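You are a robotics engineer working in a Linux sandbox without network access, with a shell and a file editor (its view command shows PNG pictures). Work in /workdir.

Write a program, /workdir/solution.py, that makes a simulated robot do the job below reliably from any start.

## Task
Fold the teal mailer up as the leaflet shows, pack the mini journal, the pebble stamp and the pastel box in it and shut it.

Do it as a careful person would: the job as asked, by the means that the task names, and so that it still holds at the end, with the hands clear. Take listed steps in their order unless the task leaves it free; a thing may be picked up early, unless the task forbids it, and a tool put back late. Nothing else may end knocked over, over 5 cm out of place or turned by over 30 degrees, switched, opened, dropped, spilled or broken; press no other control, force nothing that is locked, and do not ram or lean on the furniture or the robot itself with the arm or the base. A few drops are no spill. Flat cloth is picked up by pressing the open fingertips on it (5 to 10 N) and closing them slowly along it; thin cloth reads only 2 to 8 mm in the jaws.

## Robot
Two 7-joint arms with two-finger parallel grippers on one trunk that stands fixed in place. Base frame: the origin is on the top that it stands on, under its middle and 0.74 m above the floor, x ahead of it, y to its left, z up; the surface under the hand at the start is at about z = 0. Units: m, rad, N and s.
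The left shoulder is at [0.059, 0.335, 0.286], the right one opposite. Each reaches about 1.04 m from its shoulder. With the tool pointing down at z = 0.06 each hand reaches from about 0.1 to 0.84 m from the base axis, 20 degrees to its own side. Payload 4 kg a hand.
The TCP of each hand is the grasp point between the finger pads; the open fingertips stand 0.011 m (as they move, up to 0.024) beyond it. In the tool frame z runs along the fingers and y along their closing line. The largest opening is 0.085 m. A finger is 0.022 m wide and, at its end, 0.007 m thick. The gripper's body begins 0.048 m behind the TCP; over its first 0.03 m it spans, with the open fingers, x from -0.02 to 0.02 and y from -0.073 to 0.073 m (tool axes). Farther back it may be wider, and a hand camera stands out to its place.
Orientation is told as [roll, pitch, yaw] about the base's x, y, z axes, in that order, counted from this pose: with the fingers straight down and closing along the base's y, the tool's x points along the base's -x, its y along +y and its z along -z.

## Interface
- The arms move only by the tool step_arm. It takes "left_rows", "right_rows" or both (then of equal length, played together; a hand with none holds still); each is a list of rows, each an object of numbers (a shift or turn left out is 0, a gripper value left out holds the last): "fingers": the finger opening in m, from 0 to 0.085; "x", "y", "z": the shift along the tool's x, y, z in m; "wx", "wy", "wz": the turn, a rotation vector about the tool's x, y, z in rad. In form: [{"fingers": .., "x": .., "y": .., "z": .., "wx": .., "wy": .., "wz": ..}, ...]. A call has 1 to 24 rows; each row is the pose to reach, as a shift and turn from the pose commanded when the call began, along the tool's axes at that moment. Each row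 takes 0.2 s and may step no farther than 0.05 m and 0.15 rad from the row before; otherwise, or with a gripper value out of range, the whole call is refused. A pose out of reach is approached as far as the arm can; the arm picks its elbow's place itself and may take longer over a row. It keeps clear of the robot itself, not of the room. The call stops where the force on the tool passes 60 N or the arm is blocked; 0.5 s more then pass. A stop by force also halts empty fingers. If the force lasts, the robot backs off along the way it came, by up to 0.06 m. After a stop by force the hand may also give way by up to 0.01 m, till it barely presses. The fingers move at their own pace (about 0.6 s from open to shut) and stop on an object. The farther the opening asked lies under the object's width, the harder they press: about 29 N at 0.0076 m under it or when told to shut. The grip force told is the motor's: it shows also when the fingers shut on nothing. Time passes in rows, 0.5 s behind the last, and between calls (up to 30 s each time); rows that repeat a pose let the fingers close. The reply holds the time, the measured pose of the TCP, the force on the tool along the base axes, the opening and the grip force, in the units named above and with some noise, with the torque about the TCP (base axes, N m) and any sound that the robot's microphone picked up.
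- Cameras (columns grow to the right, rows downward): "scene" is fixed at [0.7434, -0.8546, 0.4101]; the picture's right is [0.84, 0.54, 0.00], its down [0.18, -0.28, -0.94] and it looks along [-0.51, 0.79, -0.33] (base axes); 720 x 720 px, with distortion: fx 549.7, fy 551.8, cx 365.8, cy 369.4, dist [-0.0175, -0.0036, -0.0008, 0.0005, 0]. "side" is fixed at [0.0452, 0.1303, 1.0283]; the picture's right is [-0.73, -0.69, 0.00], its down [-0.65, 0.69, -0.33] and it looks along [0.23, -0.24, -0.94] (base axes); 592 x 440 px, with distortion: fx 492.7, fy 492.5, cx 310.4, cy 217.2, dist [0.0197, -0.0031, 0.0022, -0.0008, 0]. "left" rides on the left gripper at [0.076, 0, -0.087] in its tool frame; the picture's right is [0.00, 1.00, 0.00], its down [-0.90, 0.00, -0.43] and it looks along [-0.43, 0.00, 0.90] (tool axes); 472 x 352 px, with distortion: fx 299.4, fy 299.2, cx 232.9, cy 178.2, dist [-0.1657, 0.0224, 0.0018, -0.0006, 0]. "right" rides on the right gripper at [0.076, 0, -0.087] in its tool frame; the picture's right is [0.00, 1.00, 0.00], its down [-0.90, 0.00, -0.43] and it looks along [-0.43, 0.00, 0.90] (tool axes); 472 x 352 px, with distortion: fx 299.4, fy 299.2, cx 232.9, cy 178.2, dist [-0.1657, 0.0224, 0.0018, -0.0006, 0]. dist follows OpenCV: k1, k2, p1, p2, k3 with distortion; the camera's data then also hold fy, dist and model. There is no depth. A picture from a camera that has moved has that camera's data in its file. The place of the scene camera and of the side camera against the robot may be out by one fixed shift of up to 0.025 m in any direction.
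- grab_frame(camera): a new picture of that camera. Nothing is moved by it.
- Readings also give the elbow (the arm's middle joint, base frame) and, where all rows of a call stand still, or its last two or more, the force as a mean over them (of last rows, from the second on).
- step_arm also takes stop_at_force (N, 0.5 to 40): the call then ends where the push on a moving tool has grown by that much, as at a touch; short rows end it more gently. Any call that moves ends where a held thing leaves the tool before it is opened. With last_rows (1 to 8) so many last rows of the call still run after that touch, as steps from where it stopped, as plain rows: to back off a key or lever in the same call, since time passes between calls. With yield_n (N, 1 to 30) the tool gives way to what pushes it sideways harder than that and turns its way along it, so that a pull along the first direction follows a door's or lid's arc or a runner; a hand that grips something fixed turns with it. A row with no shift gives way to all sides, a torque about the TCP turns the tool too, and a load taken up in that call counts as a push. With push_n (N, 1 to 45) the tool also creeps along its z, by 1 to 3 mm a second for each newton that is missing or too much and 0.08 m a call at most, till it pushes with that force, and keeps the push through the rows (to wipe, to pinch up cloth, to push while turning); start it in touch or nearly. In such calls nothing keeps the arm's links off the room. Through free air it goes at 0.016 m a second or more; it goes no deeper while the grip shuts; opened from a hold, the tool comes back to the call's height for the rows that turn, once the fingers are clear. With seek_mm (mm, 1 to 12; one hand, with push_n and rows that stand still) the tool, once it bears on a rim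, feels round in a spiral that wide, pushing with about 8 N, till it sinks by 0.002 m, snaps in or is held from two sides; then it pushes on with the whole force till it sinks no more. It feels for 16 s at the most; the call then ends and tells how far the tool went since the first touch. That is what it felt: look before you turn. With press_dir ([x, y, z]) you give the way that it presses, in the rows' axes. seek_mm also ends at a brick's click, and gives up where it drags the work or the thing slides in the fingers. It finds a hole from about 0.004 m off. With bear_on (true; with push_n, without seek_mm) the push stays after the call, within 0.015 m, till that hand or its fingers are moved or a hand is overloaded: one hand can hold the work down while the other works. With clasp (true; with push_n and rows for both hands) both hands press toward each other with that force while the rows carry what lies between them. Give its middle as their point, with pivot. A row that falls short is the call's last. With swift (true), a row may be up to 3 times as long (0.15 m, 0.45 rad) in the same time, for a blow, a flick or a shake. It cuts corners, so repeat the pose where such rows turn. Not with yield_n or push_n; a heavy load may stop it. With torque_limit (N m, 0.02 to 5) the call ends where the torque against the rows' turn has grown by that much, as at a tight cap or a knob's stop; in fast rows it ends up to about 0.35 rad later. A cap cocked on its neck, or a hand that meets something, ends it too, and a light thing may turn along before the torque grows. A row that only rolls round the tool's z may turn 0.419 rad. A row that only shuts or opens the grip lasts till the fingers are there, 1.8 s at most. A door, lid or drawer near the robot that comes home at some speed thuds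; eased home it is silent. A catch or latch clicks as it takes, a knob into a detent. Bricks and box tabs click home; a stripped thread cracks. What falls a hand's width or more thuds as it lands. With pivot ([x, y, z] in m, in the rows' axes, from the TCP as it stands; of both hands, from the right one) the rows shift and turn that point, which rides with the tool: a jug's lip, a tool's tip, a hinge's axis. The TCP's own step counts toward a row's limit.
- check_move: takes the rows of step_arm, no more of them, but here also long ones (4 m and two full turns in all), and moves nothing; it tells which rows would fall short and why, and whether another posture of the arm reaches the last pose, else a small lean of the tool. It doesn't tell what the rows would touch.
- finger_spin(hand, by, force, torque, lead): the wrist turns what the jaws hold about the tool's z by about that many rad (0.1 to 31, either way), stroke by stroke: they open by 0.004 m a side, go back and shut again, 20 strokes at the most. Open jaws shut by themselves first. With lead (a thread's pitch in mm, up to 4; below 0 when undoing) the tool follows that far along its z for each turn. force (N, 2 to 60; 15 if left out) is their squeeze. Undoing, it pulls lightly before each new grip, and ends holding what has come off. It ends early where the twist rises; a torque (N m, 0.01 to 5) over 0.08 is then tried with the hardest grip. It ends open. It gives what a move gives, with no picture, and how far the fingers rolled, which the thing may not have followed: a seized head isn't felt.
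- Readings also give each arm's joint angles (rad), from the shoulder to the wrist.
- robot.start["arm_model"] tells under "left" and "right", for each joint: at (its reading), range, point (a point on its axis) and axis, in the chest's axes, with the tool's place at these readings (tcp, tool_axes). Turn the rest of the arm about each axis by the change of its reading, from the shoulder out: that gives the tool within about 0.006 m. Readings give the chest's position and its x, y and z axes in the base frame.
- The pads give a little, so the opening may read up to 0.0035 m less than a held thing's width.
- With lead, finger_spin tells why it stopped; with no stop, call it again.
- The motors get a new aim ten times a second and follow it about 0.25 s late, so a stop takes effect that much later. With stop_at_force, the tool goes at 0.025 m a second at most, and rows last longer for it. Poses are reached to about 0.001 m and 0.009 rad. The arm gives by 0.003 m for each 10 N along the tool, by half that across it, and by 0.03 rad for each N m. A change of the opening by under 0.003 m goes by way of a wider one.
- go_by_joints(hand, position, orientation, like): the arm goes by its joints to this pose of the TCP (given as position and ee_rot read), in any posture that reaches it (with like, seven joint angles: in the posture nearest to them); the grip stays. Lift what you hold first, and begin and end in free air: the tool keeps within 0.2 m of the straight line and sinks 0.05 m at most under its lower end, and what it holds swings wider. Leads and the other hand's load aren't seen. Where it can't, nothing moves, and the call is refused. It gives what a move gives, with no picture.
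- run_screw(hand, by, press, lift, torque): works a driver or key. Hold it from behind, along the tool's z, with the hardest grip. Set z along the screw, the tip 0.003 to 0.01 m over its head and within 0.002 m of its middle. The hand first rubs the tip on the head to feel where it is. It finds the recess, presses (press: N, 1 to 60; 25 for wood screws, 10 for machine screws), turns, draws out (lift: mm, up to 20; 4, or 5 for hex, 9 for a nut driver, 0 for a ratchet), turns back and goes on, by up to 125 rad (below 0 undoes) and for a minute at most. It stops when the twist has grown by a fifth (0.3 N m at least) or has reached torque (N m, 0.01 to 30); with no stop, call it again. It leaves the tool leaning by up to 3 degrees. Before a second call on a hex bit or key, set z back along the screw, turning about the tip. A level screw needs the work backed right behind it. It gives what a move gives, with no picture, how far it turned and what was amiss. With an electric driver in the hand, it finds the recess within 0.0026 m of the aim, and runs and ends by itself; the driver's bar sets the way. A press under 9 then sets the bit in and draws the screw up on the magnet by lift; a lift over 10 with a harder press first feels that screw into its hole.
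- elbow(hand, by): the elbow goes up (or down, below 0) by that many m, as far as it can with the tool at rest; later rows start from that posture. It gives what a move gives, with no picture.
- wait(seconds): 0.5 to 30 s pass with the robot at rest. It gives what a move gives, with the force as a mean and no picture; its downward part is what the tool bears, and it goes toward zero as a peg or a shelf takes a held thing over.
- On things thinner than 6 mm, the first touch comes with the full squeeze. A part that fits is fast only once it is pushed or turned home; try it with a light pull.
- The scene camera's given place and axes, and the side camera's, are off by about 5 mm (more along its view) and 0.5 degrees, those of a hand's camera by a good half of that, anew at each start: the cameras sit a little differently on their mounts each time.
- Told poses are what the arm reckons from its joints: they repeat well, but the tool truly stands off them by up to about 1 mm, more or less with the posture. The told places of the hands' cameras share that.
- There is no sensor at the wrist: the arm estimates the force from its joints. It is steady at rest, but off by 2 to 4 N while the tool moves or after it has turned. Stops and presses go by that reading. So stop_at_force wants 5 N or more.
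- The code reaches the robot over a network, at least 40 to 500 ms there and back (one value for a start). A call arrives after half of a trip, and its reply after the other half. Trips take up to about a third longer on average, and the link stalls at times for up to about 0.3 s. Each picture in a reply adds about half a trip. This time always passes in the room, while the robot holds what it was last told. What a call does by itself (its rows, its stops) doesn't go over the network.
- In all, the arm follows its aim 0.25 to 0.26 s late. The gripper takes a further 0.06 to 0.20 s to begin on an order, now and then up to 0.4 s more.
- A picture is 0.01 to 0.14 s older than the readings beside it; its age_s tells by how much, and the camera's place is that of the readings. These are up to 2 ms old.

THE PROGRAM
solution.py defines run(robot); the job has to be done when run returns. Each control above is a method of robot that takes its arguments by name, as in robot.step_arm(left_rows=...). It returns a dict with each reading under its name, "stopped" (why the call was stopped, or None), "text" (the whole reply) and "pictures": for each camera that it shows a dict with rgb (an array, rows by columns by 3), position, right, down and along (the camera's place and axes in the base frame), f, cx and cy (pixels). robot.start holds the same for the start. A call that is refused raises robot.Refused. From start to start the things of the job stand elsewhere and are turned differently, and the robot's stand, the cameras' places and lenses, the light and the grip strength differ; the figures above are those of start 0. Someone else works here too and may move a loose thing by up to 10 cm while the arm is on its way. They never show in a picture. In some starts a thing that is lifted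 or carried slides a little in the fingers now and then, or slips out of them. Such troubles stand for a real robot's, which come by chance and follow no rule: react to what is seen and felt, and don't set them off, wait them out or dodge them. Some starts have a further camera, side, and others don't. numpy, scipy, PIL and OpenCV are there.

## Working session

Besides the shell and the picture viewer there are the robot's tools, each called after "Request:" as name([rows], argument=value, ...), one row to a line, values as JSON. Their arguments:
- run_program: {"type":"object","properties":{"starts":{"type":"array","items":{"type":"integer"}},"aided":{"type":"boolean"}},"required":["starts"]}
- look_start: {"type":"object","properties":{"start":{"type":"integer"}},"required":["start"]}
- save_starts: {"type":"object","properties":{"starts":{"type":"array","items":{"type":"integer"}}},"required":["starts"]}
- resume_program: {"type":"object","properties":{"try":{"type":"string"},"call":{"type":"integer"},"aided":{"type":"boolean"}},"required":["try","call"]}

Start 0 reads:
time: 0.0
left_position: [0.5188, 0.1621, 0.2334]
left_ee_rot: [-0.002, -0.002, -0.003]
left_force: [0.0, 0.0, 0.0]
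left_wrist_torque: [0.0, 0.0, 0.0]
left_gripper_width: 0.085
left_gripper_force: 0.0
left_joint angles: [-0.094, 0.597, -0.745, 1.445, 0.41, 1.258, 2.454]
left_elbow: [0.291, 0.3589, 0.636]
right_position: [0.4227, -0.181, 0.3091]
right_ee_rot: [0.001, -0.002, 0.0]
right_force: [0.0, 0.0, 0.0]
right_wrist_torque: [0.0, 0.0, 0.0]
right_gripper_width: 0.085
right_gripper_force: 0.0
right_joint angles: [-0.222, 0.302, -0.81, 1.593, 0.223, 1.34, 2.525]
right_elbow: [0.1758, -0.364, 0.6889]
chest position: [0.0001, -0.0001, 0.2857]
chest axes: [[1.0, -0.0002, 0.0], [0.0002, 1.0, 0.0], [0.0, 0.0, 1.0]]
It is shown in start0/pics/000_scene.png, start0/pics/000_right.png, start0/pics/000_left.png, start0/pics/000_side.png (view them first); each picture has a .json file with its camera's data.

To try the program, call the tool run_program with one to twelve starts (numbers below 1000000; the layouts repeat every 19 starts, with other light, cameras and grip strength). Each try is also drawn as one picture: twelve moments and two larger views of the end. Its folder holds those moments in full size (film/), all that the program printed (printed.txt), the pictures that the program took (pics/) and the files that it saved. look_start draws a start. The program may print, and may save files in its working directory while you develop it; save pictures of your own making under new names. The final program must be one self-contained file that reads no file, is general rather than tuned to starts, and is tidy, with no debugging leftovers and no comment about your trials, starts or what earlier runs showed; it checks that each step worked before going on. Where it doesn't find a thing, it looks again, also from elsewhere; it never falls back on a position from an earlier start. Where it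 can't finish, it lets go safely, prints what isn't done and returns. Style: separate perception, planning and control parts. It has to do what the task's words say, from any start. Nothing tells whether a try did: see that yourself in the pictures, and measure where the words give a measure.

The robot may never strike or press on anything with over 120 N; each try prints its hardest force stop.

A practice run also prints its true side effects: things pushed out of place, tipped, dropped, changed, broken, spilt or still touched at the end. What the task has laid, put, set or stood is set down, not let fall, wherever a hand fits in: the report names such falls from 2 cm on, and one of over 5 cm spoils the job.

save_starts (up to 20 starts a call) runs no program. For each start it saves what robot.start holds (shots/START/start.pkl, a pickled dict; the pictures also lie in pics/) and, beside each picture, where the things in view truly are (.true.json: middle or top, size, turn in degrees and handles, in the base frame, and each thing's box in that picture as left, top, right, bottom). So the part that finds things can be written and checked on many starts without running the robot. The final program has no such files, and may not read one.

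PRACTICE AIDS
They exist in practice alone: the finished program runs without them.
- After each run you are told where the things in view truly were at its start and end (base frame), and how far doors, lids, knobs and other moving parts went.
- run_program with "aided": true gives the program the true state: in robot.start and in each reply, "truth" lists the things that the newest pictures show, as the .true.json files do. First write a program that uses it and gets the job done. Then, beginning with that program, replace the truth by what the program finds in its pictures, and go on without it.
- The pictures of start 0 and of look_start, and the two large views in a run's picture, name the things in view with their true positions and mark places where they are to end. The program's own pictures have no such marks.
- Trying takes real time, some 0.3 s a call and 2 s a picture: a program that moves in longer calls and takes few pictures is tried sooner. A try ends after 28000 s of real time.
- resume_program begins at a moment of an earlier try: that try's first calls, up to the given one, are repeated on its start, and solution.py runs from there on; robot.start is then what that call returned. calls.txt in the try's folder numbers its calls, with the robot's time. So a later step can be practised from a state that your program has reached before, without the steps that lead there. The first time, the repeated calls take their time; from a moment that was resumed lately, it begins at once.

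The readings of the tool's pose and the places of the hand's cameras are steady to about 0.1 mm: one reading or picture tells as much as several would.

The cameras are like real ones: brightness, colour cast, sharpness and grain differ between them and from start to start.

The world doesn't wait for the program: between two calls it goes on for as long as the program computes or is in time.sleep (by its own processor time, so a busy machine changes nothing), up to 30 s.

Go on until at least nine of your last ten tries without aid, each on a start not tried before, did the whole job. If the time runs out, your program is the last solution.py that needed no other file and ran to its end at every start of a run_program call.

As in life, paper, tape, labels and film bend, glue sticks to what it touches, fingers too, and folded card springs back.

```bash
cd /workdir; ls -laR . | head -60; nproc; free -g; python3 -V
```

```text
.:
total 16
drwxr-xr-x  4 agent agent 4096 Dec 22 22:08 .
drwxr-xr-x 22 root  root  4096 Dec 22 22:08 ..
drwxr-xr-x  2 agent agent 4096 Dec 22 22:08 pics
drwxr-xr-x  3 agent agent 4096 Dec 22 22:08 start0

./pics:
total 8
drwxr-xr-x 2 agent agent 4096 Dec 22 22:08 .
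drwxr-xr-x 4 agent agent 4096 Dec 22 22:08 ..

./start0:
total 12
drwxr-xr-x 3 agent agent 4096 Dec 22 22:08 .
drwxr-xr-x 4 agent agent 4096 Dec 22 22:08 ..
drwxr-xr-x 2 agent agent 4096 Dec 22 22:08 pics

./start0/pics:
total 1616
drwxr-xr-x 2 agent agent   4096 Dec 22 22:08 .
drwxr-xr-x 3 agent agent   4096 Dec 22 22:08 ..
-rw-r--r-- 1 agent agent    275 Jan  1  1970 000_left.json
-rw-r--r-- 1 agent agent 227456 Jan  1  1970 000_left.png
-rw-r--r-- 1 agent agent    276 Jan  1  1970 000_right.json
-rw-r--r-- 1 agent agent 231063 Jan  1  1970 000_right.png
-rw-r--r-- 1 agent agent    278 Jan  1  1970 000_scene.json
-rw-r--r-- 1 agent agent 723132 Jan  1  1970 000_scene.png
-rw-r--r-- 1 agent agent    277 Jan  1  1970 000_side.json
-rw-r--r-- 1 agent agent 439076 Jan  1  1970 000_side.png
2
               total        used        free      shared  buff/cache   available
Mem:               3           0           3           0           0           3
Swap:              0           0           0
Python 3.13.15
```

View /workdir/start0/pics/000_scene.png

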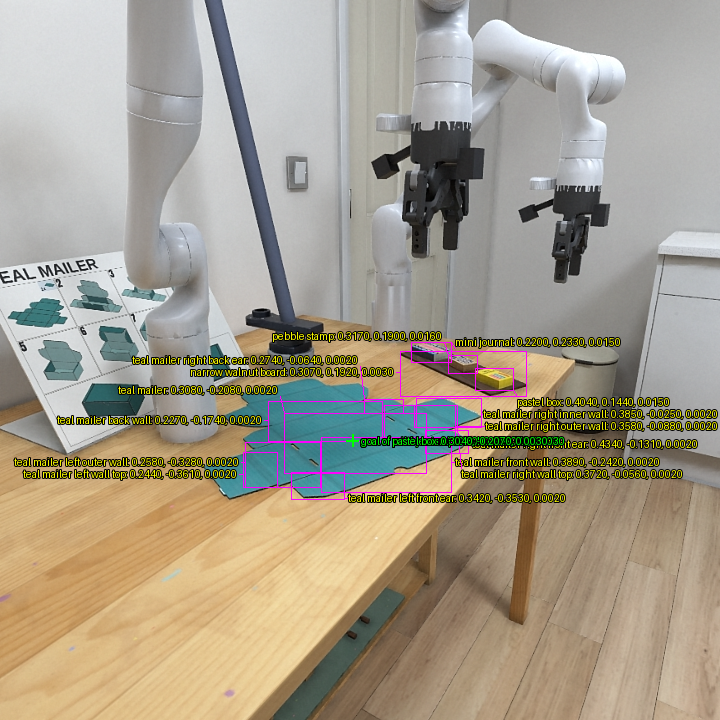

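View /workdir/start0/pics/000_side.png

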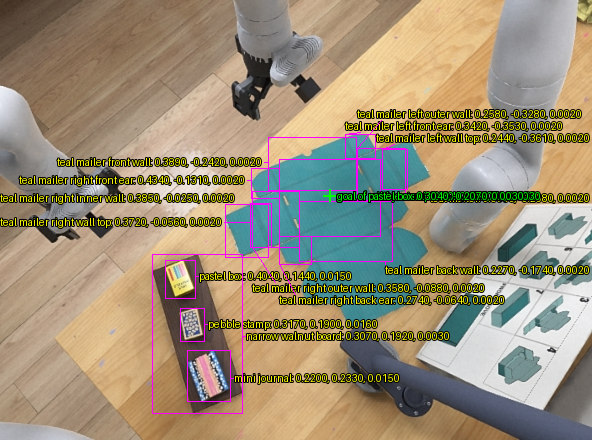

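View /workdir/start0/pics/000_left.png

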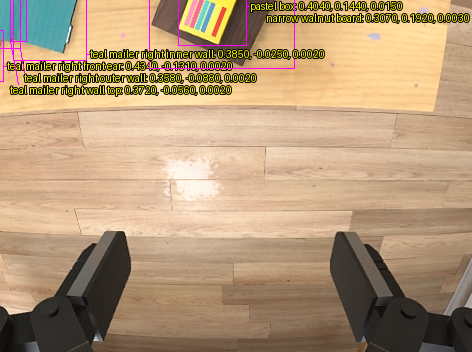

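View /workdir/start0/pics/000_right.png

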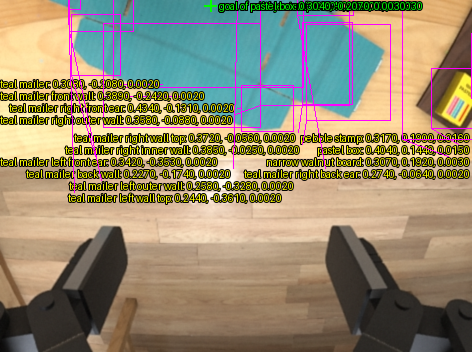

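Request:
save_starts(starts=[0,1,2,3,4,5,6,7,8,9,10,11,12,13,14,15,16,17,18])

```text
shots/0: start.pkl, pics/000_scene.true.json, pics/000_right.true.json, pics/000_left.true.json, pics/000_side.true.json
shots/1: start.pkl, pics/000_scene.true.json, pics/000_right.true.json, pics/000_left.true.json, pics/000_side.true.json
shots/2: start.pkl, pics/000_scene.true.json, pics/000_right.true.json, pics/000_left.true.json, pics/000_side.true.json
shots/3: start.pkl, pics/000_scene.true.json, pics/000_right.true.json, pics/000_left.true.json, pics/000_side.true.json
shots/4: start.pkl, pics/000_scene.true.json, pics/000_right.true.json, pics/000_left.true.json, pics/000_side.true.json
shots/5: start.pkl, pics/000_scene.true.json, pics/000_right.true.json, pics/000_left.true.json, pics/000_side.true.json
shots/6: start.pkl, pics/000_scene.true.json, pics/000_right.true.json, pics/000_left.true.json, pics/000_side.true.json
shots/7: start.pkl, pics/000_scene.true.json, pics/000_right.true.json, pics/000_left.true.json, pics/000_side.true.json
shots/8: start.pkl, pics/000_scene.true.json, pics/000_right.true.json, pics/000_left.true.json, pics/000_side.true.json
shots/9: start.pkl, pics/000_scene.true.json, pics/000_right.true.json, pics/000_left.true.json, pics/000_side.true.json
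shots/10: start.pkl, pics/000_scene.true.json, pics/000_right.true.json, pics/000_left.true.json, pics/000_side.true.json
shots/11: start.pkl, pics/000_scene.true.json, pics/000_right.true.json, pics/000_left.true.json, pics/000_side.true.json
shots/12: start.pkl, pics/000_scene.true.json, pics/000_right.true.json, pics/000_left.true.json, pics/000_side.true.json
shots/13: start.pkl, pics/000_scene.true.json, pics/000_right.true.json, pics/000_left.true.json, pics/000_side.true.json
shots/14: start.pkl, pics/000_scene.true.json, pics/000_right.true.json, pics/000_left.true.json, pics/000_side.true.json
shots/15: start.pkl, pics/000_scene.true.json, pics/000_right.true.json, pics/000_left.true.json, pics/000_side.true.json
shots/16: start.pkl, pics/000_scene.true.json, pics/000_right.true.json, pics/000_left.true.json, pics/000_side.true.json
shots/17: start.pkl, pics/000_scene.true.json, pics/000_right.true.json, pics/000_left.true.json, pics/000_side.true.json
shots/18: start.pkl, pics/000_scene.true.json, pics/000_right.true.json, pics/000_left.true.json, pics/000_side.true.json
```

```bash
cd /workdir; cat start0/pics/*.json; ls -R shots | head -40; pip list 2>/dev/null
```

```text
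{"position": [0.4417, 0.1622, 0.3202], "right": [0.0024, 1.0, -0.0004], "down": [0.9019, -0.002, 0.4318], "along": [0.4319, -0.0015, -0.9019], "f": 299.4, "cx": 232.9, "cy": 178.2, "fy": 299.2, "dist": [-0.1657, 0.0224, 0.0018, -0.0006, 0], "model": "radial", "age_s": 0.047}{"position": [0.3455, -0.1805, 0.3965], "right": [-0.0011, 1.0, 0.0025], "down": [0.9022, -0.0002, 0.4315], "along": [0.4315, 0.0027, -0.9022], "f": 299.4, "cx": 232.9, "cy": 178.2, "fy": 299.2, "dist": [-0.1657, 0.0224, 0.0018, -0.0006, 0], "model": "radial", "age_s": 0.035}{"position": [0.7434, -0.8546, 0.4101], "right": [0.8416, 0.5401, 0.0], "down": [0.1799, -0.2803, -0.9429], "along": [-0.5093, 0.7935, -0.3331], "f": 549.7, "cx": 365.8, "cy": 369.4, "fy": 551.8, "dist": [-0.0175, -0.0036, -0.0008, 0.0005, 0], "model": "radial", "age_s": 0.048}{"position": [0.0452, 0.1303, 1.0283], "right": [-0.7267, -0.687, 0.0], "down": [-0.6489, 0.6864, -0.3282], "along": [0.2255, -0.2385, -0.9446], "f": 492.7, "cx": 310.4, "cy": 217.2, "fy": 492.5, "dist": [0.0197, -0.0031, 0.0022, -0.0008, 0], "model": "radial", "age_s": 0.026}shots:
0
1
10
11
12
13
14
15
16
17
18
2
3
4
5
6
7
8
9

shots/0:
pics
start.pkl

shots/0/pics:
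000_left.json
000_left.png
000_left.true.json
000_right.json
000_right.png
000_right.true.json
000_scene.json
000_scene.png
000_scene.true.json
000_side.json
000_side.png
000_side.true.json

shots/1:
```

```bash
cd /workdir; python3 -c "
import json,pickle
for c in ['scene','side']:
    d=json.load(open(f'shots/0/pics/000_{c}.true.json'))
    if isinstance(d,dict):
        print(d.keys())
    print(json.dumps(d)[:9000])
s=pickle.load(open('shots/0/start.pkl','rb'))
for k,v in s.items():
    if k!='pictures': print(k,':',v)
for k,v in s['pictures'].items(): print(k,{a:(b if a!='rgb' else b.shape) for a,b in v.items()})
import cv2,scipy,numpy; print(cv2.__version__,scipy.__version__,numpy.__version__)
"; python3 -c "import mujoco"; python3 -c "import matplotlib"; python3 -c "import sklearn"; which gcc
```

```text
dict_keys(['time_s', 'things'])
{"time_s": 0.0, "things": [{"name": "teal mailer", "centre": [0.308, -0.208, 0.002], "size": [0.196, 0.113, 0.003], "yaw": 67.0, "tilt": 0, "foot_top_z": [0.0, 0.003], "box": [284, 413, 426, 473]}, {"name": "mini journal", "centre": [0.22, 0.233, 0.015], "size": [0.055, 0.078, 0.018], "yaw": 69.0, "tilt": 0, "foot_top_z": [0.006, 0.024], "box": [411, 342, 451, 362]}, {"name": "teal mailer inside", "top": [0.304, -0.207, 0.003], "size": [0.152, 0.086], "yaw": 67.0}, {"name": "pebble stamp", "centre": [0.317, 0.19, 0.016], "size": [0.036, 0.056, 0.019], "yaw": 60.0, "tilt": 0, "foot_top_z": [0.006, 0.025], "box": [448, 355, 477, 373]}, {"name": "pastel box", "centre": [0.404, 0.144, 0.015], "size": [0.04, 0.066, 0.018], "yaw": 68.0, "tilt": 0, "foot_top_z": [0.006, 0.024], "box": [475, 368, 513, 390]}, {"name": "teal mailer right front ear", "centre": [0.434, -0.131, 0.002], "handles": [[0.438, -0.112, 0.002]], "moves": "turns", "axis":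 [0.92, -0.39, 0.0], "pivot": [0.427, -0.155, 0.002], "now": -0.0, "shut_open": [90.0, 0.0], "box": [425, 430, 468, 453]}, {"name": "narrow walnut board", "centre": [0.307, 0.192, 0.003], "size": [0.1, 0.3, 0.006], "yaw": 65.0, "tilt": 0, "foot_top_z": [0.0, 0.006], "box": [400, 351, 526, 396]}, {"name": "teal mailer front wall", "centre": [0.389, -0.242, 0.002], "moves": "turns", "axis": [-0.39, -0.92, 0.0], "pivot": [0.36, -0.23, 0.002], "now": 0.0, "shut_open": [90.0, 0.0], "box": [321, 437, 451, 492]}, {"name": "teal mailer right inner wall", "centre": [0.385, -0.025, 0.002], "handles": [[0.394, -0.003, 0.002]], "moves": "turns", "axis": [0.92, -0.39, 0.0], "pivot": [0.373, -0.053, 0.002], "now": 0.0, "shut_open": [90.0, 0.0], "box": [416, 398, 481, 427]}, {"name": "teal mailer right outer wall", "centre": [0.358, -0.088, 0.002], "moves": "turns", "axis": [0.92, -0.39, 0.0], "pivot": [0.346, -0.118, 0.002], "now": -0.0, "shut_open": [90.0, 0.0], "box": [384, 405, 455, 437]}, {"name": "teal mailer right wall top", "centre": [0.372, -0.056, 0.002], "moves": "turns", "axis": [0.92, -0.39, 0.0], "pivot": [0.37, -0.06, 0.002], "now": 0.0, "shut_open": [90.0, 0.0], "box": [414, 405, 457, 427]}, {"name": "teal mailer right back ear", "centre": [0.274, -0.064, 0.002], "handles": [[0.285, -0.048, 0.002]], "moves": "turns", "axis": [0.92, -0.39, 0.0], "pivot": [0.263, -0.087, 0.002], "now": 0.0, "shut_open": [90.0, 0.0], "box": [364, 399, 403, 413]}, {"name": "teal mailer left front ear", "centre": [0.342, -0.353, 0.002], "handles": [[0.331, -0.369, 0.002]], "moves": "turns", "axis": [-0.92, 0.39, 0.0], "pivot": [0.353, -0.33, 0.002], "now": -0.0, "shut_open": [90.0, 0.0], "box": [291, 472, 344, 499]}, {"name": "teal mailer back wall", "centre": [0.227, -0.174, 0.002], "moves":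 "turns", "axis": [0.39, 0.92, 0.0], "pivot": [0.256, -0.187, 0.002], "now": -0.0, "shut_open": [90.0, 0.0], "box": [268, 401, 382, 441]}, {"name": "teal mailer left outer wall", "centre": [0.258, -0.328, 0.002], "moves": "turns", "axis": [-0.92, 0.39, 0.0], "pivot": [0.27, -0.299, 0.002], "now": -0.0, "shut_open": [90.0, 0.0], "box": [245, 442, 320, 487]}, {"name": "teal mailer left wall top", "centre": [0.244, -0.361, 0.002], "moves": "turns", "axis": [-0.92, 0.39, 0.0], "pivot": [0.246, -0.357, 0.002], "now": 0.0, "shut_open": [90.0, 0.0], "box": [243, 452, 277, 487]}]}
dict_keys(['time_s', 'things'])
{"time_s": 0.0, "things": [{"name": "teal mailer", "centre": [0.308, -0.208, 0.002], "size": [0.196, 0.113, 0.003], "yaw": 67.0, "tilt": 0, "foot_top_z": [0.0, 0.003], "box": [279, 159, 380, 236]}, {"name": "mini journal", "centre": [0.22, 0.233, 0.015], "size": [0.055, 0.078, 0.018], "yaw": 69.0, "tilt": 0, "foot_top_z": [0.006, 0.024], "box": [187, 350, 230, 401]}, {"name": "teal mailer inside", "top": [0.304, -0.207, 0.003], "size": [0.152, 0.086], "yaw": 67.0}, {"name": "pebble stamp", "centre": [0.317, 0.19, 0.016], "size": [0.036, 0.056, 0.019], "yaw": 60.0, "tilt": 0, "foot_top_z": [0.006, 0.025], "box": [180, 308, 204, 341]}, {"name": "pastel box", "centre": [0.404, 0.144, 0.015], "size": [0.04, 0.066, 0.018], "yaw": 68.0, "tilt": 0, "foot_top_z": [0.006, 0.024], "box": [165, 260, 195, 298]}, {"name": "teal mailer right front ear", "centre": [0.434, -0.131, 0.002], "handles": [[0.438, -0.112, 0.002]], "moves": "turns", "axis": [0.92, -0.39, 0.0], "pivot": [0.427, -0.155, 0.002], "now": -0.0, "shut_open": [90.0, 0.0], "box": [251, 168, 279, 198]}, {"name": "narrow walnut board", "centre": [0.307, 0.192, 0.003], "size": [0.1, 0.3, 0.006], "yaw": 65.0, "tilt": 0, "foot_top_z":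 [0.0, 0.006], "box": [152, 254, 242, 413]}, {"name": "teal mailer front wall", "centre": [0.389, -0.242, 0.002], "moves": "turns", "axis": [-0.39, -0.92, 0.0], "pivot": [0.36, -0.23, 0.002], "now": 0.0, "shut_open": [90.0, 0.0], "box": [268, 137, 356, 190]}, {"name": "teal mailer right inner wall", "centre": [0.385, -0.025, 0.002], "handles": [[0.394, -0.003, 0.002]], "moves": "turns", "axis": [0.92, -0.39, 0.0], "pivot": [0.373, -0.053, 0.002], "now": 0.0, "shut_open": [90.0, 0.0], "box": [225, 204, 268, 257]}, {"name": "teal mailer right outer wall", "centre": [0.358, -0.088, 0.002], "moves": "turns", "axis": [0.92, -0.39, 0.0], "pivot": [0.346, -0.118, 0.002], "now": -0.0, "shut_open": [90.0, 0.0], "box": [252, 191, 299, 247]}, {"name": "teal mailer right wall top", "centre": [0.372, -0.056, 0.002], "moves": "turns", "axis": [0.92, -0.39, 0.0], "pivot": [0.37, -0.06, 0.002], "now": 0.0, "shut_open": [90.0, 0.0], "box": [250, 203, 271, 247]}, {"name": "teal mailer right back ear", "centre": [0.274, -0.064, 0.002], "handles": [[0.285, -0.048, 0.002]], "moves": "turns", "axis": [0.92, -0.39, 0.0], "pivot": [0.263, -0.087, 0.002], "now": 0.0, "shut_open": [90.0, 0.0], "box": [279, 236, 311, 264]}, {"name": "teal mailer left front ear", "centre": [0.342, -0.353, 0.002], "handles": [[0.331, -0.369, 0.002]], "moves": "turns", "axis": [-0.92, 0.39, 0.0], "pivot": [0.353, -0.33, 0.002], "now": -0.0, "shut_open": [90.0, 0.0], "box": [345, 134, 375, 158]}, {"name": "teal mailer back wall", "centre": [0.227, -0.174, 0.002], "moves": "turns", "axis": [0.39, 0.92, 0.0], "pivot": [0.256, -0.187, 0.002], "now": -0.0, "shut_open": [90.0, 0.0], "box": [299, 201, 392, 261]}, {"name": "teal mailer left outer wall", "centre": [0.258, -0.328, 0.002], "moves": "turns", "axis": [-0.92, 0.39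, 0.0], "pivot": [0.27, -0.299, 0.002], "now": -0.0, "shut_open": [90.0, 0.0], "box": [357, 148, 405, 200]}, {"name": "teal mailer left wall top", "centre": [0.244, -0.361, 0.002], "moves": "turns", "axis": [-0.92, 0.39, 0.0], "pivot": [0.246, -0.357, 0.002], "now": 0.0, "shut_open": [90.0, 0.0], "box": [382, 149, 407, 189]}]}
stopped : None
text : time: 0.0
left_position: [0.5188, 0.1621, 0.2334]
left_ee_rot: [-0.002, -0.002, -0.003]
left_force: [0.0, 0.0, 0.0]
left_wrist_torque: [0.0, 0.0, 0.0]
left_gripper_width: 0.085
left_gripper_force: 0.0
left_joint angles: [-0.094, 0.597, -0.745, 1.445, 0.41, 1.258, 2.454]
left_elbow: [0.291, 0.3589, 0.636]
right_position: [0.4227, -0.181, 0.3091]
right_ee_rot: [0.001, -0.002, 0.0]
right_force: [0.0, 0.0, 0.0]
right_wrist_torque: [0.0, 0.0, 0.0]
right_gripper_width: 0.085
right_gripper_force: 0.0
right_joint angles: [-0.222, 0.302, -0.81, 1.593, 0.223, 1.34, 2.525]
right_elbow: [0.1758, -0.364, 0.6889]
chest position: [0.0001, -0.0001, 0.2857]
chest axes: [[1.0, -0.0002, 0.0], [0.0002, 1.0, 0.0], [0.0, 0.0, 1.0]]
time : 0.0
left_position : [0.5188, 0.1621, 0.2334]
left_ee_rot : [-0.002, -0.002, -0.003]
left_force : [0.0, 0.0, 0.0]
left_wrist_torque : [0.0, 0.0, 0.0]
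left_gripper_width : 0.085
left_gripper_force : 0.0
left_joint angles : [-0.094, 0.597, -0.745, 1.445, 0.41, 1.258, 2.454]
left_elbow : [0.291, 0.3589, 0.636]
right_position : [0.4227, -0.181, 0.3091]
right_ee_rot : [0.001, -0.002, 0.0]
right_force : [0.0, 0.0, 0.0]
right_wrist_torque : [0.0, 0.0, 0.0]
right_gripper_width : 0.085
right_gripper_force : 0.0
right_joint angles : [-0.222, 0.302, -0.81, 1.593, 0.223, 1.34, 2.525]
right_elbow : [0.1758, -0.364, 0.6889]
chest position : [0.0001, -0.0001, 0.2857]
chest axes : [[1.0, -0.0002, 0.0], [0.0002, 1.0, 0.0], [0.0, 0.0, 1.0]]
arm_model : {'left': {'at': [-0.09407, 0.5962, -0.7456, 1.44443, 0.41068, 1.25856, 2.45446], 'range': [[-3.05433, 3.05433], [-2.19911, 2.19911], [-3.05433, 3.05433], [0.03491, 2.53073], [-3.05433, 3.05433], [-2.04204, 2.04204], [-3.05433, 3.05433]], 'point': [[0.06, 0.33, -0.1283], [0.0595, 0.3354, 0.0], [0.1765, 0.3528, 0.1741], [0.291, 0.3589, 0.3506], [0.4409, 0.2274, 0.2895], [0.5185, 0.163, 0.2572], [0.5186, 0.1625, 0.0897]], 'axis': [[0.0, 0.0, -1.0], [-0.094, 0.9956, 0.0], [0.559, 0.0528, 0.8275], [0.4899, 0.7842, -0.3809], [0.7341, -0.6067, -0.305], [0.6369, 0.7709, -0.0007], [0.0014, -0.002, -1.0]], 'slides': [False, False, False, False, False, False, False], 'tcp': [0.5188, 0.1623, -0.0523], 'tool_axes': [[-1.0, 0.0033, -0.0014], [0.0033, 1.0, -0.002], [0.0014, -0.002, -1.0]]}, 'right': {'at': [-0.22148, 0.30229, -0.80983, 1.59418, 0.22305, 1.33989, 2.52514], 'range': [[-3.05433, 3.05433], [-2.19911, 2.19911], [-3.05433, 3.05433], [0.03491, 2.53073], [-3.05433, 3.05433], [-2.04204, 2.04204], [-3.05433, 3.05433]], 'point': [[0.06, -0.33, -0.1283], [0.0588, -0.3352, 0.0], [0.1185, -0.3552, 0.2009], [0.1763, -0.3637, 0.4031], [0.3385, -0.2411, 0.357], [0.4225, -0.1812, 0.3329], [0.4226, -0.1809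, 0.1655]], 'axis': [[0.0, 0.0, 1.0], [0.2196, 0.9756, 0.0], [-0.2904, 0.0654, -0.9547], [-0.523, 0.8246, 0.2156], [-0.7943, -0.5633, 0.2276], [-0.5784, 0.8157, 0.0002], [-0.0009, -0.0009, 1.0]], 'slides': [False, False, False, False, False, False, False], 'tcp': [0.4227, -0.1808, 0.0234], 'tool_axes': [[-1.0, -0.0003, -0.0009], [-0.0003, 1.0, 0.0009], [0.0009, 0.0009, -1.0]]}}
scene {'position': array([ 0.7434, -0.8546,  0.4101]), 'right': array([0.8416, 0.5401, 0.    ]), 'down': array([ 0.1799, -0.2803, -0.9429]), 'along': array([-0.5093,  0.7935, -0.3331]), 'f': 549.7, 'cx': 365.8, 'cy': 369.4, 'fy': 551.8, 'dist': array([-0.0175, -0.0036, -0.0008,  0.0005,  0.    ]), 'model': 'radial', 'age_s': 0.048, 'rgb': (720, 720, 3)}
right {'position': array([ 0.3455, -0.1805,  0.3965]), 'right': array([-0.0011,  1.    ,  0.0025]), 'down': array([ 9.022e-01, -2.000e-04,  4.315e-01]), 'along': array([ 0.4315,  0.0027, -0.9022]), 'f': 299.4, 'cx': 232.9, 'cy': 178.2, 'fy': 299.2, 'dist': array([-0.1657,  0.0224,  0.0018, -0.0006,  0.    ]), 'model': 'radial', 'age_s': 0.035, 'rgb': (352, 472, 3)}
left {'position': array([0.4417, 0.1622, 0.3202]), 'right': array([ 2.4e-03,  1.0e+00, -4.0e-04]), 'down': array([ 0.9019, -0.002 ,  0.4318]), 'along': array([ 0.4319, -0.0015, -0.9019]), 'f': 299.4, 'cx': 232.9, 'cy': 178.2, 'fy': 299.2, 'dist': array([-0.1657,  0.0224,  0.0018, -0.0006,  0.    ]), 'model': 'radial', 'age_s': 0.047, 'rgb': (352, 472, 3)}
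side {'position': array([0.0452, 0.1303, 1.0283]), 'right': array([-0.7267, -0.687 ,  0.    ]), 'down': array([-0.6489,  0.6864, -0.3282]), 'along': array([ 0.2255, -0.2385, -0.9446]), 'f': 492.7, 'cx': 310.4, 'cy': 217.2, 'fy': 492.5, 'dist': array([ 0.0197, -0.0031,  0.0022, -0.0008,  0.    ]), 'model': 'radial', 'age_s': 0.026, 'rgb': (440, 592, 3)}
4.12.0 1.16.1 2.3.5Traceback (most recent call last):
  File "<string>", line 1, in <module>
    import matplotlib
ModuleNotFoundError: No module named 'matplotlib'
Traceback (most recent call last):
  File "<string>", line 1, in <module>
    import sklearn
ModuleNotFoundError: No module named 'sklearn'
which: no gcc in (/usr/local/sbin:/usr/local/bin:/usr/sbin:/usr/bin:/sbin:/bin)
```

```bash
cd /workdir; mkdir -p tmp; python3 -c "
from PIL import Image
import os
for name,sz,cols in [('scene',(480,480),4),('side',(592,440),3)]:
  for part,rng in enumerate([range(0,12),range(12,19)] if name=='scene' else [range(0,9),range(9,19)]):
    rows=(len(rng)+cols-1)//cols
    M=Image.new('RGB',(sz[0]*cols,sz[1]*rows))
    for i,s in enumerate(rng):
        im=Image.open(f'shots/{s}/pics/000_{name}.png'); print(name,s,im.size)
        M.paste(im.resize(sz),(sz[0]*(i%cols),sz[1]*(i//cols)))
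    M.save(f'tmp/{name}{part}.png')
"
```

```text
scene 0 (720, 720)
scene 1 (720, 720)
scene 2 (720, 720)
scene 3 (720, 720)
scene 4 (720, 720)
scene 5 (720, 720)
scene 6 (720, 720)
scene 7 (720, 720)
scene 8 (720, 720)
scene 9 (720, 720)
scene 10 (720, 720)
scene 11 (720, 720)
scene 12 (720, 720)
scene 13 (720, 720)
scene 14 (720, 720)
scene 15 (720, 720)
scene 16 (720, 720)
scene 17 (720, 720)
scene 18 (720, 720)
side 0 (592, 440)
side 1 (592, 440)
side 2 (592, 440)
side 3 (592, 440)
side 4 (592, 440)
side 5 (592, 440)
side 6 (592, 440)
side 7 (592, 440)
side 8 (592, 440)
side 9 (592, 440)
side 10 (592, 440)
side 11 (592, 440)
side 12 (592, 440)
side 13 (592, 440)
side 14 (592, 440)
side 15 (592, 440)
side 16 (592, 440)
side 17 (592, 440)
side 18 (592, 440)
```

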